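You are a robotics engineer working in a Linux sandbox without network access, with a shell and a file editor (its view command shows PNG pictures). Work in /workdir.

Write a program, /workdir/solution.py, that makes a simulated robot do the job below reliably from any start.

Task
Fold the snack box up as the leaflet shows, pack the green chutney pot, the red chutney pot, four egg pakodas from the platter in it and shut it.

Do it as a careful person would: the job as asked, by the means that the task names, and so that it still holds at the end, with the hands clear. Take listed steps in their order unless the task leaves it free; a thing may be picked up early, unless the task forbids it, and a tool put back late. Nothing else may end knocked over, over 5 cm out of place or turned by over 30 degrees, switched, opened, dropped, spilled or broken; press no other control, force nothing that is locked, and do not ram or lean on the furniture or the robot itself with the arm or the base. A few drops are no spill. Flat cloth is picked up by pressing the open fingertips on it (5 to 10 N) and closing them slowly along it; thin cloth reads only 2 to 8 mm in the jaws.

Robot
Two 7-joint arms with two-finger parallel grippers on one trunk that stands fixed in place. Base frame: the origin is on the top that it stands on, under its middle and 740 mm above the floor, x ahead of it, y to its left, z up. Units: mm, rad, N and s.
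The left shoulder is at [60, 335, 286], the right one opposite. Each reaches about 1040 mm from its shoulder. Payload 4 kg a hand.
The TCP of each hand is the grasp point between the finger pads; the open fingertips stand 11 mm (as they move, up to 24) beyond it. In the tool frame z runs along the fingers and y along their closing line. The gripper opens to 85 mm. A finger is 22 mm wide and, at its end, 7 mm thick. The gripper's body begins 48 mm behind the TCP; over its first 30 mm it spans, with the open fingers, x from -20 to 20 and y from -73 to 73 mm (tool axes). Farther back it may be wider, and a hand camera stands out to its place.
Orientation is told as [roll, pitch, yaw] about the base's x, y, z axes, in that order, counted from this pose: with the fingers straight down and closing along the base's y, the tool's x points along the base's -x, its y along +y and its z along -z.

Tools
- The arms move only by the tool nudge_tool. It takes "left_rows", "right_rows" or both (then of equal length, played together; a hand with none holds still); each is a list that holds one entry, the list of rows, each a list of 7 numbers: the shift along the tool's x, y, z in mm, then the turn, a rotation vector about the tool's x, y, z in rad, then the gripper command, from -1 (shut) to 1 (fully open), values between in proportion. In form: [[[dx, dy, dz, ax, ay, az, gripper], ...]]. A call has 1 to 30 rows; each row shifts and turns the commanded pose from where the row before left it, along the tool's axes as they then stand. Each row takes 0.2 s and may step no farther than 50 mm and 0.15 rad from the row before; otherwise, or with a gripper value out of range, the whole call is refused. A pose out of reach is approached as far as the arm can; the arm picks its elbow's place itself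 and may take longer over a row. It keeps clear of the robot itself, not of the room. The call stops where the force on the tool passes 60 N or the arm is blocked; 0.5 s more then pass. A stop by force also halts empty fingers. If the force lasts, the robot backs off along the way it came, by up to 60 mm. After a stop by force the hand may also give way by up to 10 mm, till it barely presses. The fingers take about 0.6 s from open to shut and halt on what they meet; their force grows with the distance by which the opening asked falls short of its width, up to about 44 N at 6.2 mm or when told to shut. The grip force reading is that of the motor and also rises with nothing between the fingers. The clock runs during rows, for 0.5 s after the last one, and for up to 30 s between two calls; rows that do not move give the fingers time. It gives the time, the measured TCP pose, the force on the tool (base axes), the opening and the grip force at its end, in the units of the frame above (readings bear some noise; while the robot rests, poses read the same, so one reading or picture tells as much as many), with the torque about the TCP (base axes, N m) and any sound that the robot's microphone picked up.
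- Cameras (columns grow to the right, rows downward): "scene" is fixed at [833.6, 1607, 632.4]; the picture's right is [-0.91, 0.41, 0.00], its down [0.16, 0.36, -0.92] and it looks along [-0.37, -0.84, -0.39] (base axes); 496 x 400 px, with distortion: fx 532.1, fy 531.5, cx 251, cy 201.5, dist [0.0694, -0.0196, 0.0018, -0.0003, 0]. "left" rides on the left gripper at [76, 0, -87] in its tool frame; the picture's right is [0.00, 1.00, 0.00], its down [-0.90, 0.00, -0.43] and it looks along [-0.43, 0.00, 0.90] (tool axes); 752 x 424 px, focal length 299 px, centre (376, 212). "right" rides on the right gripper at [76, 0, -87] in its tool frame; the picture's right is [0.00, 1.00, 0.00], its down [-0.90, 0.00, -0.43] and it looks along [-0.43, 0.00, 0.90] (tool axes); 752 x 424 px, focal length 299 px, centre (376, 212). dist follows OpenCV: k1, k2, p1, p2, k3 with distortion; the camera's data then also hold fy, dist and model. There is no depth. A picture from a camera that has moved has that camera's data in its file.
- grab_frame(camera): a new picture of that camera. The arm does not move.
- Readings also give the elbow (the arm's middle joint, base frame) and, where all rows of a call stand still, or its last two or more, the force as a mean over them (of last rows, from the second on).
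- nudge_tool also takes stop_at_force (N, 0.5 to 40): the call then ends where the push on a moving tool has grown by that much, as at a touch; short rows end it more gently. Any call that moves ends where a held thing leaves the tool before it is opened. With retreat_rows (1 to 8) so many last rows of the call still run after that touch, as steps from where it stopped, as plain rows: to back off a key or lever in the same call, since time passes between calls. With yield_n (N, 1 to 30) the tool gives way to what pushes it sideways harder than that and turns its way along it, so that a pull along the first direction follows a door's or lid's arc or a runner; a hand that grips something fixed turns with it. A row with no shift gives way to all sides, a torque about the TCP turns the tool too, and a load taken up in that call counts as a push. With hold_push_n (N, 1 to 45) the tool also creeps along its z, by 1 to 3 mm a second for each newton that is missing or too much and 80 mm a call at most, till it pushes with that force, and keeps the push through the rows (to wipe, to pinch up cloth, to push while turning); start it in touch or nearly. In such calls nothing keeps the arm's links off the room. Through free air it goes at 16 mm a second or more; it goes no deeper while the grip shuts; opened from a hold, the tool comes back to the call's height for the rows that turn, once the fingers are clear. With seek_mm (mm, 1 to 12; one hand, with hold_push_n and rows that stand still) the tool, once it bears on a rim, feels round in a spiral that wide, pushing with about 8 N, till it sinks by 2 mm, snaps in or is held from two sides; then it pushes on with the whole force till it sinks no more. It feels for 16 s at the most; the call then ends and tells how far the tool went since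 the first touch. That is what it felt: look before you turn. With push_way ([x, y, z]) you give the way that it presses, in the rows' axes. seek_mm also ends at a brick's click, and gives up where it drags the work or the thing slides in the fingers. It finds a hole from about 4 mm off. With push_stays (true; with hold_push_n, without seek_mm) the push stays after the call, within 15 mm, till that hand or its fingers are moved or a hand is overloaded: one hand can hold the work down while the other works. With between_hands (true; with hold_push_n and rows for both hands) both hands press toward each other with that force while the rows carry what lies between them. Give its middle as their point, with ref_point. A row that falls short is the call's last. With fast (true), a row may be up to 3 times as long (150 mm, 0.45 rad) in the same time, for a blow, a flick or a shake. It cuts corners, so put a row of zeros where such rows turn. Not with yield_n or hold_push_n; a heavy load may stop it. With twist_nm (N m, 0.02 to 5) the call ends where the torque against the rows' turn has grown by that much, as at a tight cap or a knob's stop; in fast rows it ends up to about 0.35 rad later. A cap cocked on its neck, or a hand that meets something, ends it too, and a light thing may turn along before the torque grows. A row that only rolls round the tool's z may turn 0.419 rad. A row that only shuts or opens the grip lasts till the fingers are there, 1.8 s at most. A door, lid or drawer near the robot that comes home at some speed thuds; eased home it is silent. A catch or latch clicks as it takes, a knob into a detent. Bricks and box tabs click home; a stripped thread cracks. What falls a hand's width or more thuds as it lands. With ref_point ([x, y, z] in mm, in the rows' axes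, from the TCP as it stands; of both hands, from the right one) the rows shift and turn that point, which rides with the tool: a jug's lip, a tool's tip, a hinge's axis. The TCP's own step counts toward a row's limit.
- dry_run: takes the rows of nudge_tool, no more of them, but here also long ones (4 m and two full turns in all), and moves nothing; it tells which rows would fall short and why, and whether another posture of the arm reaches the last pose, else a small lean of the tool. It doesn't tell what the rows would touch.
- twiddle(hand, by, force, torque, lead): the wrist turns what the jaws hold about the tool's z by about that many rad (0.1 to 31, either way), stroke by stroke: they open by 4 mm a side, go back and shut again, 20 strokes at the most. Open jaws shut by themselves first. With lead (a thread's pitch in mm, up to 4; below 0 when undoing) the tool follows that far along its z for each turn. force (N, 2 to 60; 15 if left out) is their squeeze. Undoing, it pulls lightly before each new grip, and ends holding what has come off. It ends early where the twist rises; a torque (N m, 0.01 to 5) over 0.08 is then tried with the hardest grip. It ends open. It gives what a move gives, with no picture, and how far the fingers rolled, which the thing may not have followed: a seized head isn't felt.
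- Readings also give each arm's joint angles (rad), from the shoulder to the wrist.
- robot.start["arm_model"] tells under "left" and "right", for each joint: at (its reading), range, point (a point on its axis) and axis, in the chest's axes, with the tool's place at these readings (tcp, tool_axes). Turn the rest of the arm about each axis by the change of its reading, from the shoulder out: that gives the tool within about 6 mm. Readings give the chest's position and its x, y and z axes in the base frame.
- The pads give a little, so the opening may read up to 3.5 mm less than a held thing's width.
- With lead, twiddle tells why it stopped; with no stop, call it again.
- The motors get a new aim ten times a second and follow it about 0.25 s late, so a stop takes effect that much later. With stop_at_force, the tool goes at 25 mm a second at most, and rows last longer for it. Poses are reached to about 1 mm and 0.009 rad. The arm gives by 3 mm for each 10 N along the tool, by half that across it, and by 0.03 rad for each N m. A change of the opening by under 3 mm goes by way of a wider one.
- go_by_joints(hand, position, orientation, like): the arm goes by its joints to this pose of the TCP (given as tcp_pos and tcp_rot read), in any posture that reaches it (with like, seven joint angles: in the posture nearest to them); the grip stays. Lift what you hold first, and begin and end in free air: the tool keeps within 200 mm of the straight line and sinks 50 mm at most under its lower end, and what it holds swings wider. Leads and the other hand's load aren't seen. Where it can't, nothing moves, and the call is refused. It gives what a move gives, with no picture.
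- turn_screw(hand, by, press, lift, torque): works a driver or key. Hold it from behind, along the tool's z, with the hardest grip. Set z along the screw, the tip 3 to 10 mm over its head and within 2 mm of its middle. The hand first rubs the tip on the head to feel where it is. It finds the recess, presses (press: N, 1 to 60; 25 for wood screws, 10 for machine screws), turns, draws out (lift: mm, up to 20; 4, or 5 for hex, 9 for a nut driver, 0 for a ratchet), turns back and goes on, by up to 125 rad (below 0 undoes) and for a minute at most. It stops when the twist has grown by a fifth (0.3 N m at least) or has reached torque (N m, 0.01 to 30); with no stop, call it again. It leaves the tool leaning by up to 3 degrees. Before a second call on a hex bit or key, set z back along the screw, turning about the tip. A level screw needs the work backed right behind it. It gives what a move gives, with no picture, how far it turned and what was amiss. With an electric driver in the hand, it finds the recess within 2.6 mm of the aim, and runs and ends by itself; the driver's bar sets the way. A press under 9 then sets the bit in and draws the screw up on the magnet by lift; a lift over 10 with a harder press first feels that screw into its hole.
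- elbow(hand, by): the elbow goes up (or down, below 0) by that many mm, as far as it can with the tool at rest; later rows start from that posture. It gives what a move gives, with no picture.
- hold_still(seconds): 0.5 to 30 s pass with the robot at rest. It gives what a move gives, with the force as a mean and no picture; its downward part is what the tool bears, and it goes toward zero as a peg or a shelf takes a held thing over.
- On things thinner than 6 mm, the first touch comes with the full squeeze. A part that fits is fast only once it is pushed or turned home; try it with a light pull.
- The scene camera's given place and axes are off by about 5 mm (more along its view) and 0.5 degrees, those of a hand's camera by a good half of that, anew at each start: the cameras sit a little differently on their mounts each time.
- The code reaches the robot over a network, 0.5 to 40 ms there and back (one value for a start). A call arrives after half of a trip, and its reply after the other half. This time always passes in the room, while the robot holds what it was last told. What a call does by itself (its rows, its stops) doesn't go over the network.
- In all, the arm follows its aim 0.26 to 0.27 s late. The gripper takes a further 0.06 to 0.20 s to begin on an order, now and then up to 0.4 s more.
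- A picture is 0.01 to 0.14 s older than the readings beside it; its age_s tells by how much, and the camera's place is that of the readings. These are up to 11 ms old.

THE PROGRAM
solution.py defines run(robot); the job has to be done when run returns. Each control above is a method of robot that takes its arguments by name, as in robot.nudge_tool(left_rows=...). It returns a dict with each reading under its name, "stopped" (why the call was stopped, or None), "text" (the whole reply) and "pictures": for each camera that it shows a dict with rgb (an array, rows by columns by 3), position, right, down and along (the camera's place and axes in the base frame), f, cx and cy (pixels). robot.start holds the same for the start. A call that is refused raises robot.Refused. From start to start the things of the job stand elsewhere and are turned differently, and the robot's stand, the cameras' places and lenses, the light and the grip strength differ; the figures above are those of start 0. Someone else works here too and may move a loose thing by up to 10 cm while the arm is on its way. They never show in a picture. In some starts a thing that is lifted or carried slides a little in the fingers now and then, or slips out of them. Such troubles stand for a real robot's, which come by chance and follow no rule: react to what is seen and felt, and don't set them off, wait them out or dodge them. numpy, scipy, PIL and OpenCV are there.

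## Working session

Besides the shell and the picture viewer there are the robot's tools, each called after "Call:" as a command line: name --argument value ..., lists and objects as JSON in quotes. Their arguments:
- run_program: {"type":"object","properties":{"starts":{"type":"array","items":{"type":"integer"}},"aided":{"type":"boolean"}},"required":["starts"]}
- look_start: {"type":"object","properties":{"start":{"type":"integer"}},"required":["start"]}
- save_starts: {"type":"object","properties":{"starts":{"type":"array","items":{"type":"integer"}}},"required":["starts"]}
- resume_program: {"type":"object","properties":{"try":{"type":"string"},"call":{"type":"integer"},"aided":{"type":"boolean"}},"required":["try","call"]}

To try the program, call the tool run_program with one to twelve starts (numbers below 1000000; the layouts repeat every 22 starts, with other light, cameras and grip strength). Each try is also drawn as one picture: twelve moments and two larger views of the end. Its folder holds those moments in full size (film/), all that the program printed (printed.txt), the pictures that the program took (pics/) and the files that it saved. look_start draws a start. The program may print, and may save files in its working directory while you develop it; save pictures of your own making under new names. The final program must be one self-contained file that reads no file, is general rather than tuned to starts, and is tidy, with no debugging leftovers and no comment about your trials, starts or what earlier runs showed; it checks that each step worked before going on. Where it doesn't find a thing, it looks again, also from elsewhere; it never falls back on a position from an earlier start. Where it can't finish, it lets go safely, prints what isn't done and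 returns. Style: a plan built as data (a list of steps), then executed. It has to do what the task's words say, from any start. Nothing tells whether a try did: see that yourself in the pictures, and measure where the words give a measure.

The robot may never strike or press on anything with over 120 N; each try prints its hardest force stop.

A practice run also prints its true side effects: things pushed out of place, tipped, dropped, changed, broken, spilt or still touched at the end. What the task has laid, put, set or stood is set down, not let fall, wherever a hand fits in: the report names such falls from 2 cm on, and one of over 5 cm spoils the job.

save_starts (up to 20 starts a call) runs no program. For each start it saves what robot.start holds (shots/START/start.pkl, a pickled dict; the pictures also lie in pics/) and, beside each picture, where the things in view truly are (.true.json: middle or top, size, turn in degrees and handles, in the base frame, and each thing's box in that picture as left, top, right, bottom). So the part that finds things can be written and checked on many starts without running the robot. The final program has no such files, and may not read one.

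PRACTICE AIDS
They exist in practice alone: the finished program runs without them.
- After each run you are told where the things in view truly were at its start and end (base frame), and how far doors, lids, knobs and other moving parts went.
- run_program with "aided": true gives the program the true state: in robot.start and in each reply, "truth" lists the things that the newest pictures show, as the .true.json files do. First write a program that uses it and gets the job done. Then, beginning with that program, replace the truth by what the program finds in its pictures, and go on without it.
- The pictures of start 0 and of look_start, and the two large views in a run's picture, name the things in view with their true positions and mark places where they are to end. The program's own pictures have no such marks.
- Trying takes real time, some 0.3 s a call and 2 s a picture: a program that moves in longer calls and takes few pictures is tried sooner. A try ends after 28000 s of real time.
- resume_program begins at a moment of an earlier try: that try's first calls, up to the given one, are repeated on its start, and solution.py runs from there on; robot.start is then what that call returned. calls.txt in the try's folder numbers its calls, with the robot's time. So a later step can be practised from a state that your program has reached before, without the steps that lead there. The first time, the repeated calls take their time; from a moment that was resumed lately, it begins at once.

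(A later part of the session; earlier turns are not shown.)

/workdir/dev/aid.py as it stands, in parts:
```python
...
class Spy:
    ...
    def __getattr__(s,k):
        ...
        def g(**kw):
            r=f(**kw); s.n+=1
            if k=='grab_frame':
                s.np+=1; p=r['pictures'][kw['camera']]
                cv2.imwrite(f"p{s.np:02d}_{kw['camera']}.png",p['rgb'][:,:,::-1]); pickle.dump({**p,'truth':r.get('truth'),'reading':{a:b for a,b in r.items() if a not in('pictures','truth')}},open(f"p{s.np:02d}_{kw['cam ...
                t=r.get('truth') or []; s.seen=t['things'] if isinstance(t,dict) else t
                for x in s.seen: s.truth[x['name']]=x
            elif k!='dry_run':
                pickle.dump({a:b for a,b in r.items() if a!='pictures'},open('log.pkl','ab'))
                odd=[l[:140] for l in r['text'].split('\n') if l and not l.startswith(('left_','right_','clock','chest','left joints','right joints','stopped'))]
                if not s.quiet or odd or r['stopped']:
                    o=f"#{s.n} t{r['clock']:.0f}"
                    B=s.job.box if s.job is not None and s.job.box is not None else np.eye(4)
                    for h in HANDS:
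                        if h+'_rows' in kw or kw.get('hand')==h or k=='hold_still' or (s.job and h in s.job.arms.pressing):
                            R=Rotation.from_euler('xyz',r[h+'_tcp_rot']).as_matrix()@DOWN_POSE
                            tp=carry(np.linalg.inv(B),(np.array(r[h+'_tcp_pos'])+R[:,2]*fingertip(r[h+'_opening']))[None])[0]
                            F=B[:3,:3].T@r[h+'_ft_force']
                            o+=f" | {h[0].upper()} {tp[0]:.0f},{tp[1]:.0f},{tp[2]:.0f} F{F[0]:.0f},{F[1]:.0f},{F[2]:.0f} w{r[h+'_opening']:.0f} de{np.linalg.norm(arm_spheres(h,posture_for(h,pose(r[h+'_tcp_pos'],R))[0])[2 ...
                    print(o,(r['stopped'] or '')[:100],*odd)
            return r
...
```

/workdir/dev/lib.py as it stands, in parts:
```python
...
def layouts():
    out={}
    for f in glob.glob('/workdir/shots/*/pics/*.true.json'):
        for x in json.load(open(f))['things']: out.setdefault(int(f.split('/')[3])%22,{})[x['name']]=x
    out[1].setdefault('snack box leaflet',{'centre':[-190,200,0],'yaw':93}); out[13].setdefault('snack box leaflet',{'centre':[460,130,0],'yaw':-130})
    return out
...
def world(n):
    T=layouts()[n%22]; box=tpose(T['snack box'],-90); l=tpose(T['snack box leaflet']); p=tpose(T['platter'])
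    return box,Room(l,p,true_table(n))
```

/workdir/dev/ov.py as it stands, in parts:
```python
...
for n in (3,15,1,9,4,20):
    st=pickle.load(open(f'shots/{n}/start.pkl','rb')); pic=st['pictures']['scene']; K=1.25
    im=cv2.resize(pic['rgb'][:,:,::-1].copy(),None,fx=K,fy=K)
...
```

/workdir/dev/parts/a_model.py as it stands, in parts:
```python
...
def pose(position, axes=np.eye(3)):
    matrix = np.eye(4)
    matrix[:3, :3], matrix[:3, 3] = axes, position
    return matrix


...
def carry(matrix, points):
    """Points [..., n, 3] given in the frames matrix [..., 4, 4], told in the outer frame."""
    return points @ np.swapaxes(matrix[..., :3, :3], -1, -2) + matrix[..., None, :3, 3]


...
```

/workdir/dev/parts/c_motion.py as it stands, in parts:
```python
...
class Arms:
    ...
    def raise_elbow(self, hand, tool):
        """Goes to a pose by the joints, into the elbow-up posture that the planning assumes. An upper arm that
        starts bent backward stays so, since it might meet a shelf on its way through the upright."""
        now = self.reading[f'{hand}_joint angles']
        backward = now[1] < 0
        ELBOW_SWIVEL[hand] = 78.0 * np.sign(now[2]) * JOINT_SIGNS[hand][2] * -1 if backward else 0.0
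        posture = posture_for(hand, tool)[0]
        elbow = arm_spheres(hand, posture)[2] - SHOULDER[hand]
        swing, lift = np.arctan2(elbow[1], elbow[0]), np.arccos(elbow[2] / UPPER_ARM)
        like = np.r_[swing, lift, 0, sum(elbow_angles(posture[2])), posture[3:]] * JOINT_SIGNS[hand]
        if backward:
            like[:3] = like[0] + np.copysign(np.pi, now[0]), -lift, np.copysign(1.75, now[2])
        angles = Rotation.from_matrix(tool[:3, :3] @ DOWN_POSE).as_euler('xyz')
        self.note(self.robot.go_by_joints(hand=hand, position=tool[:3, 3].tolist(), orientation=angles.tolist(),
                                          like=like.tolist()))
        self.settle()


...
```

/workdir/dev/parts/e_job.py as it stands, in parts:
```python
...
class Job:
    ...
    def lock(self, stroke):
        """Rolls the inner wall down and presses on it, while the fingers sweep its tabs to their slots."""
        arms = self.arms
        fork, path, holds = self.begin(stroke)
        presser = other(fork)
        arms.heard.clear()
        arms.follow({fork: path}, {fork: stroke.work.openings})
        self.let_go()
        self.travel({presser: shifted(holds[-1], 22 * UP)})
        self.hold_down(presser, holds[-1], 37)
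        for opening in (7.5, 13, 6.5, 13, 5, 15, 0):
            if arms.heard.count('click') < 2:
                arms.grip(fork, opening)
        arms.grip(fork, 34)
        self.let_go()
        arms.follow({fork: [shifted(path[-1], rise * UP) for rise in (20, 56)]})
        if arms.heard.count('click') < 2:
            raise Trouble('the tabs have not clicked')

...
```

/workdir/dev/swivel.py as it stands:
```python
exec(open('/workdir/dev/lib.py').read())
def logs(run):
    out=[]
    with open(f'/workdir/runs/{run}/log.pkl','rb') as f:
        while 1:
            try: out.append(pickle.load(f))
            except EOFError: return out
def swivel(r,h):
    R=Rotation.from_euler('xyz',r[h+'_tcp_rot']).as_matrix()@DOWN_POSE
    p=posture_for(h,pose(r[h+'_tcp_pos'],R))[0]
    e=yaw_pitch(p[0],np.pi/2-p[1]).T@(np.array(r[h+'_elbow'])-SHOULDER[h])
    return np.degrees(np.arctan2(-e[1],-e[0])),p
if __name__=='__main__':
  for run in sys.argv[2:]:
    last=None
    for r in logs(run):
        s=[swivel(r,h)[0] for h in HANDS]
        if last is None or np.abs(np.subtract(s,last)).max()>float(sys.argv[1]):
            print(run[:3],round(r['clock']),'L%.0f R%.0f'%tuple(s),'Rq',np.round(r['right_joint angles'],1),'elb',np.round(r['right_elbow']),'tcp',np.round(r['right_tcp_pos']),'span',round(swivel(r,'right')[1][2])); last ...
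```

```bash
cd /workdir; sed -i 's/for opening in (7.5, 13, 6.5, 13, 5, 15, 0):/for opening in (7.5, 4, 15, 6, 0, 15, 5, 15, 0, 15):/' dev/parts/e_job.py; cat > /tmp/t.py <<'E'
import sys; sys.argv=['x','999']
exec(open('/workdir/dev/swivel.py').read())
seen=set()
for n in sorted(int(d) for d in os.listdir('shots')):
    r=pickle.load(open(f'shots/{n}/start.pkl','rb'))
    if n>=22 and n%22 not in (1,4,9): continue
    o=f'{n:2d}'
    for h in HANDS:
        s,p=swivel(r,h); o+=f" |{np.round(r[h+'_tcp_pos']).astype(int)} q{np.round(r[h+'_joint angles'],1)} sw{s:.0f} sp{p[2]:.0f}".replace('  ',' ').replace('  ',' ')
    print(o,'sc',np.round(r['pictures']['scene']['position'],-1).astype(int))
print(r['pictures']['scene'].keys(), r['pictures']['left'].keys())
E
python /tmp/t.py
```

```text
 0 |[384 496 338] q[-0.1 0.1 0.5 1.6 -0.1 1.4 -2.6] sw4 sp513 |[ 364 -258 244] q[-1. -0.4 -0.8 2.4 -0.8 0.7 -2.4] sw-29 sp282 sc [ 830 1610  630]
 1 |[453 -80 309] q[ 0.9 0.6 0.2 0.9 -0.1 1.6 2.4] sw5 sp658 |[ 441 -610 272] q[-0.4 0.4 0.4 1.4 -0.1 1.3 -2.4] sw-8 sp557 sc [ 630 -110 1500]
 2 |[408 454 272] q[ 0.2 0.2 0.7 1.8 -0.1 1.2 -2.6] sw8 sp473 |[ 364 -258 244] q[-1.4 -0.6 -0.9 2.4 -1. 1. -2.1] sw-54 sp282 sc [ 400 1240  670]
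 3 |[418 639 276] q[-0.4 0.4 0.4 1.4 -0.2 1.3 -2.3] sw10 sp560 |[ 364 -258 244] q[-1.8 -0.5 -1.5 2. -0.6 1.3 -2.6] sw-43 sp411 sc [-1090   450  1220]
 4 |[380 498 332] q[-0.2 0.1 0.4 1.6 -0. 1.4 -2.6] sw2 sp507 |[376 2 310] q[ 0.9 0.4 0.1 1.4 -0. 1.4 2.4] sw-1 sp567 sc [-170  230 1080]
 5 |[445 586 233] q[-0.4 0.4 0.3 1.6 -0.1 1.2 -2.4] sw6 sp529 |[ 364 -258 244] q[-1. -0.4 -0.8 2.4 -0.8 0.7 -2.4] sw-30 sp282 sc [ 540 1360  340]
 6 |[403 466 324] q[ 0.4 0.2 1. 1.7 -0.2 1.4 -2.6] sw12 sp507 |[ 364 -257 244] q[-1.8 -0.7 -1.3 2. -0.7 1.4 -2.5] sw-56 sp411 sc [ 740 1040  850]
 7 |[410 504 280] q[ 0. 0.2 0.6 1.7 -0.2 1.2 -2.5] sw10 sp494 |[ 364 -258 244] q[-1.8 -0.6 -1.4 2. -0.6 1.3 -2.6] sw-47 sp411 sc [ 750 1740 1090]
 8 |[439 611 243] q[-0.4 0.4 0.4 1.5 -0.2 1.2 -2.3] sw10 sp542 |[ 364 -258 244] q[-1.8 -0.6 -1.4 2. -0.6 1.3 -2.6] sw-47 sp411 sc [ 740 1190  560]
 9 |[419 593 277] q[-0.4 0.4 0.4 1.5 -0.1 1.3 -2.4] sw7 sp537 |[371 61 292] q[ 0.9 0.5 0. 1.3 -0. 1.4 2.2] sw1 sp591 sc [-130  410 1180]
10 |[393 488 293] q[-0.1 0.2 0.4 1.7 -0.1 1.3 -2.6] sw5 sp486 |[ 364 -258 244] q[-1.9 -0.8 -1.3 2. -0.7 1.5 -2.4] sw-62 sp411 sc [-660  340 1110]
11 |[474 585 242] q[-0.3 0.5 0.4 1.5 -0.2 1.2 -2.4] sw12 sp554 |[ 364 -258 244] q[-1. -0.4 -0.8 2.4 -0.8 0.7 -2.4] sw-29 sp282 sc [-1610   280  1340]
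12 |[421 447 330] q[ 0.2 0.2 0.6 1.6 -0.1 1.4 -2.7] sw7 sp519 |[ 364 -258 244] q[-1.9 -0.8 -1.3 2. -0.7 1.5 -2.4] sw-62 sp411 sc [ 520 1290 1170]
13 |[478 581 237] q[-0.2 0.5 0.5 1.5 -0.3 1.2 -2.4] sw14 sp553 |[ 364 -258 244] q[-1.1 -0.4 -0.9 2.4 -0.9 0.8 -2.3] sw-35 sp282 sc [ -30  730 1470]
14 |[382 497 323] q[-0. 0.1 0.5 1.7 -0.1 1.3 -2.6] sw5 sp502 |[ 364 -258 244] q[-1. -0.4 -0.8 2.4 -0.8 0.7 -2.4] sw-29 sp282 sc [ 430 1540 1460]
15 |[396 540 335] q[-0.1 0.2 0.6 1.5 -0.1 1.4 -2.4] sw8 sp535 |[ 364 -258 244] q[-1.8 -0.7 -1.3 2. -0.7 1.4 -2.5] sw-56 sp411 sc [-630  -80 1530]
16 |[424 568 298] q[-0.3 0.3 0.5 1.5 -0.1 1.3 -2.4] sw9 sp541 |[ 364 -258 244] q[-1.8 -0.6 -1.4 2. -0.6 1.3 -2.6] sw-47 sp411 sc [ 340 1690 1290]
17 |[411 577 283] q[-0.3 0.3 0.4 1.6 -0.1 1.3 -2.4] sw7 sp528 |[ 364 -258 244] q[-1.8 -0.5 -1.5 2. -0.6 1.3 -2.6] sw-43 sp411 sc [-230   30  940]
18 |[394 488 335] q[ 0.1 0.2 0.6 1.6 -0.1 1.4 -2.6] sw6 sp515 |[ 364 -258 244] q[-1.1 -0.4 -0.9 2.4 -0.9 0.8 -2.3] sw-35 sp282 sc [ 780 1240  390]
19 |[497 528 235] q[ 0. 0.5 0.7 1.5 -0.3 1.2 -2.4] sw20 sp545 |[ 364 -258 244] q[-1.8 -0.5 -1.5 2. -0.6 1.3 -2.6] sw-43 sp411 sc [ 400 1580 1430]
20 |[461 595 293] q[-0.2 0.4 0.6 1.4 -0.2 1.4 -2.3] sw15 sp575 |[ 364 -258 244] q[-1. -0.4 -0.8 2.4 -0.8 0.7 -2.4] sw-29 sp282 sc [-820  250 1520]
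21 |[423 463 309] q[ 0.1 0.2 0.5 1.6 -0.1 1.3 -2.7] sw6 sp510 |[ 364 -258 244] q[-1.8 -0.7 -1.4 2. -0.7 1.4 -2.5] sw-54 sp411 sc [ 370 1180  710]
23 |[369 -75 343] q[ 0.9 0.5 0.1 1.1 -0. 1.6 2.2] sw-0 sp627 |[ 401 -472 284] q[ 0.1 0.2 0.6 1.8 -0.1 1.2 -2.6] sw-7 sp481 sc [570 830 540]
31 |[432 474 260] q[ 0.1 0.3 0.7 1.7 -0.2 1.2 -2.6] sw12 sp489 |[452 86 244] q[ 0.8 0.7 -0. 1.1 0. 1.4 2.3] sw3 sp631 sc [-160   70 1170]
45 |[375 -27 265] q[ 0.8 0.4 -0.1 1.4 0.1 1.3 2.2] sw-5 sp557 |[ 471 -586 276] q[-0.2 0.5 0.5 1.4 -0.2 1.3 -2.4] sw-13 sp570 sc [ 620 -320 1480]
67 |[453 -79 343] q[ 0.9 0.6 0.1 0.8 -0.1 1.7 2.4] sw3 sp675 |[ 477 -518 288] q[ 0.1 0.4 0.7 1.5 -0.3 1.4 -2.4] sw-19 sp553 sc [ 680 -140 1460]
dict_keys(['position', 'right', 'down', 'along', 'f', 'cx', 'cy', 'fy', 'dist', 'model', 'age_s', 'rgb']) dict_keys(['position', 'right', 'down', 'along', 'f', 'cx', 'cy', 'age_s', 'rgb'])
```

View /workdir/dev/scenes0.png

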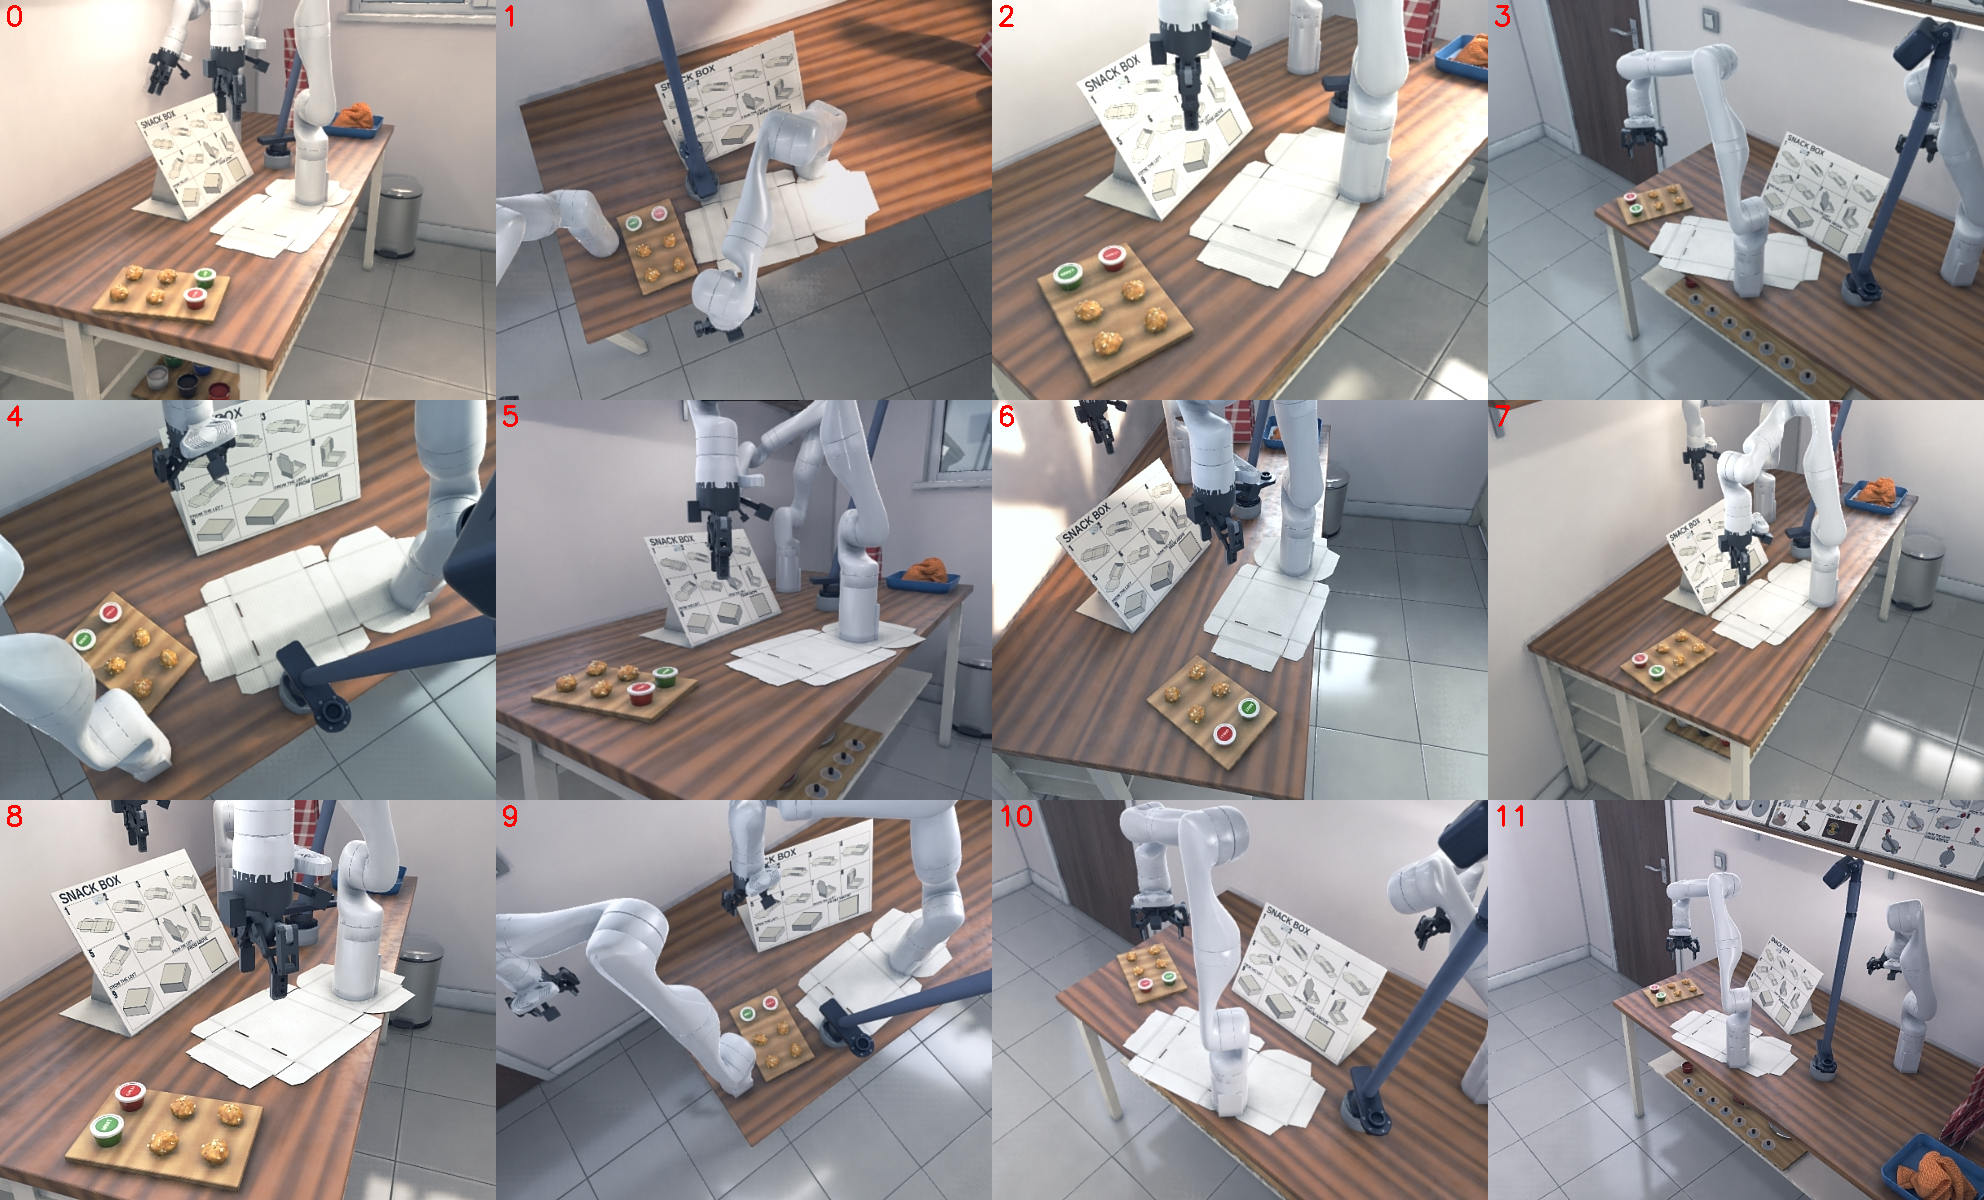

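```bash
cd /workdir; cat > dev/parts/f_sight.py <<'E'


# ---------------------------------------------------------------- pictures

CAMERA_AT = np.array([76.0, 0, -87])
CAMERA_AXES = np.array([[0, 1, 0], [-0.903, 0, -0.43], [-0.43, 0, 0.903]]).T


class Picture:
    """A picture without distortion or colour cast, and where it was taken from."""

    def __init__(self, camera, shot):
        self.camera = camera
        self.given = pose(shot['position'], Rotation.from_matrix(
            np.column_stack([shot['right'], shot['down'], shot['along']])).as_matrix())
        self.place = self.given
        self.lens = np.array([[shot['f'], 0, shot['cx']], [0, shot.get('fy', shot['f']), shot['cy']], [0, 0, 1.0]])
        rgb = np.asarray(shot['rgb'], np.float32)
        self.size = np.array(rgb.shape[1::-1])
        if shot.get('dist') is not None:
            maps = cv2.initUndistortRectifyMap(self.lens, np.array(shot['dist'], float), None, self.lens,
                                               tuple(self.size), cv2.CV_32FC1)
            rgb = cv2.remap(rgb, *maps, cv2.INTER_LINEAR)
        self.rgb = rgb

    def project(self, points):
        """Pixels of points in the base frame; those behind the camera land far outside."""
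        local = (points - self.place[:3, 3]) @ self.place[:3, :3]
        return local[..., :2] / np.maximum(local[..., 2:], 1.0) * self.lens.diagonal()[:2] + self.lens[:2, 2]
E
cat > /tmp/t.py <<'E'
exec(open('/workdir/dev/lib.py').read())
rng=np.random.default_rng(0); models=set()
for n in sorted(int(d) for d in os.listdir('shots')):
    r=pickle.load(open(f'shots/{n}/start.pkl','rb')); box,room=world(n); models.add((r['pictures']['scene'].get('model'),len(r['pictures']['scene'].get('dist',[])),r['pictures']['scene']['rgb'].shape,r['pictures']['left']['rgb'].shape,round(r['pictures']['left']['f'])))
    if n%3: continue
    for cam in ('scene','left'):
        P=Picture(cam,r['pictures'][cam]); o=f'{n:2d}{cam[0]}'
        T=layouts()[n%22]
        sets={'card':carry(box,np.c_[rng.uniform(-80,180,300),rng.uniform(-70,70,300),np.full(300,3)]),
          'table':carry(room.platter,np.c_[rng.choice([-1,1],300)*rng.uniform(100,130,300),rng.uniform(-120,120,300),np.zeros(300)]),
          'plat':carry(room.platter,np.c_[rng.choice([-72,0,72],300),rng.uniform(-115,115,300),np.full(300,12)]),
          'pak':carry(room.platter,np.c_[rng.choice([-39,39],300)+rng.uniform(-7,7,300),rng.choice([-82,-6],300)+rng.uniform(-7,7,300),np.full(300,30)])}
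        for k,pts in sets.items():
            px=np.rint(P.project(pts)).astype(int); ok=((px>=0)&(px<P.size)).all(1)
            if ok.sum()<60: o+=f' {k} -'; continue
            c=P.rgb[px[ok,1],px[ok,0]]+1; o+=f' {k} {np.median(c[:,0]):.0f} {np.median(np.log(c[:,0]/c[:,1])):.2f} {np.median(np.log(c[:,1]/c[:,2])):.2f}'
        if o.count('-')<3: print(o)
print(models)
E
python /tmp/t.py
```

```text
 0s card 256 0.00 0.02 table 176 0.25 0.20 plat 212 0.24 0.32 pak 190 0.35 0.51
 0l card 234 -0.01 0.05 table 127 0.19 0.10 plat 192 0.19 0.31 pak 198 0.22 0.42
 3s card 218 -0.03 -0.01 table 139 0.13 0.03 plat 177 0.15 0.18 pak 170 0.21 0.28
 3l card 235 0.00 0.00 table 143 0.18 0.06 plat 189 0.19 0.22 pak 206 0.30 0.43
 6s card 209 -0.04 -0.02 table 119 0.12 0.03 plat 142 0.11 0.12 pak 134 0.22 0.33
 6l card 204 0.00 -0.01 table 109 0.18 0.04 plat 144 0.20 0.20 pak 172 0.24 0.31
12s card 227 -0.02 -0.05 table 118 0.16 0.04 plat 148 0.16 0.15 pak 141 0.22 0.34
12l card 210 -0.00 -0.03 table 108 0.20 0.07 plat 161 0.22 0.23 pak 200 0.29 0.40
15s card 232 0.05 0.01 table 138 0.18 0.00 plat 168 0.21 0.13 pak 151 0.29 0.32
15l card 212 0.01 -0.00 table 122 0.17 -0.01 plat 168 0.18 0.15 pak 190 0.26 0.33
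18s card 212 -0.01 -0.03 table 124 0.18 0.05 plat 142 0.17 0.16 pak 164 0.20 0.17
18l card 189 0.00 -0.02 table 96 0.20 0.09 plat 129 0.19 0.21 pak 168 0.29 0.38
21s card 208 -0.01 -0.02 table 116 0.16 0.02 plat 142 0.15 0.16 pak 137 0.25 0.37
21l card 204 -0.01 -0.04 table 106 0.17 0.00 plat 149 0.18 0.18 pak 175 0.23 0.32
24s card 176 0.00 -0.04 table 96 0.18 0.01 plat 140 0.19 0.15 pak 155 0.27 0.35
24l card 137 -0.03 -0.05 table 86 0.19 0.07 plat 113 0.15 0.20 pak 143 0.23 0.34
27s card 228 0.03 0.05 table 132 0.21 0.11 plat 183 0.23 0.25 pak 200 0.31 0.45
27l card - table 193 0.24 0.11 plat 253 0.21 0.26 pak 256 0.12 0.39
33s card 227 -0.02 0.00 table 127 0.17 0.10 plat 163 0.18 0.22 pak 161 0.27 0.38
33l card 222 -0.01 0.00 table 123 0.18 0.07 plat 172 0.20 0.23 pak 203 0.27 0.43
36s card 204 0.02 -0.02 table 110 0.18 0.05 plat 152 0.15 0.07 pak 188 0.18 0.18
36l card 219 0.02 0.00 table 116 0.19 0.06 plat 162 0.21 0.21 pak 196 0.31 0.39
42s card 190 0.04 0.03 table 129 0.19 0.05 plat 143 0.20 0.19 pak 153 0.21 0.19
45s card 208 0.00 -0.02 table 139 0.07 -0.01 plat 168 0.20 0.20 pak 192 0.29 0.39
51s card 209 -0.00 -0.03 table 101 0.18 0.04 plat 145 0.18 0.17 pak 158 0.27 0.30
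51l card 227 -0.00 -0.02 table 107 0.20 0.09 plat 157 0.19 0.21 pak 174 0.22 0.31
57s card 220 0.13 0.05 table 125 0.33 0.14 plat 171 0.33 0.27 pak 208 0.43 0.44
57l card 166 -0.02 -0.06 table 92 0.19 0.05 plat 124 0.17 0.18 pak 137 0.17 0.19
{('radial', 5, (400, 496, 3), (424, 752, 3), 299)}
```

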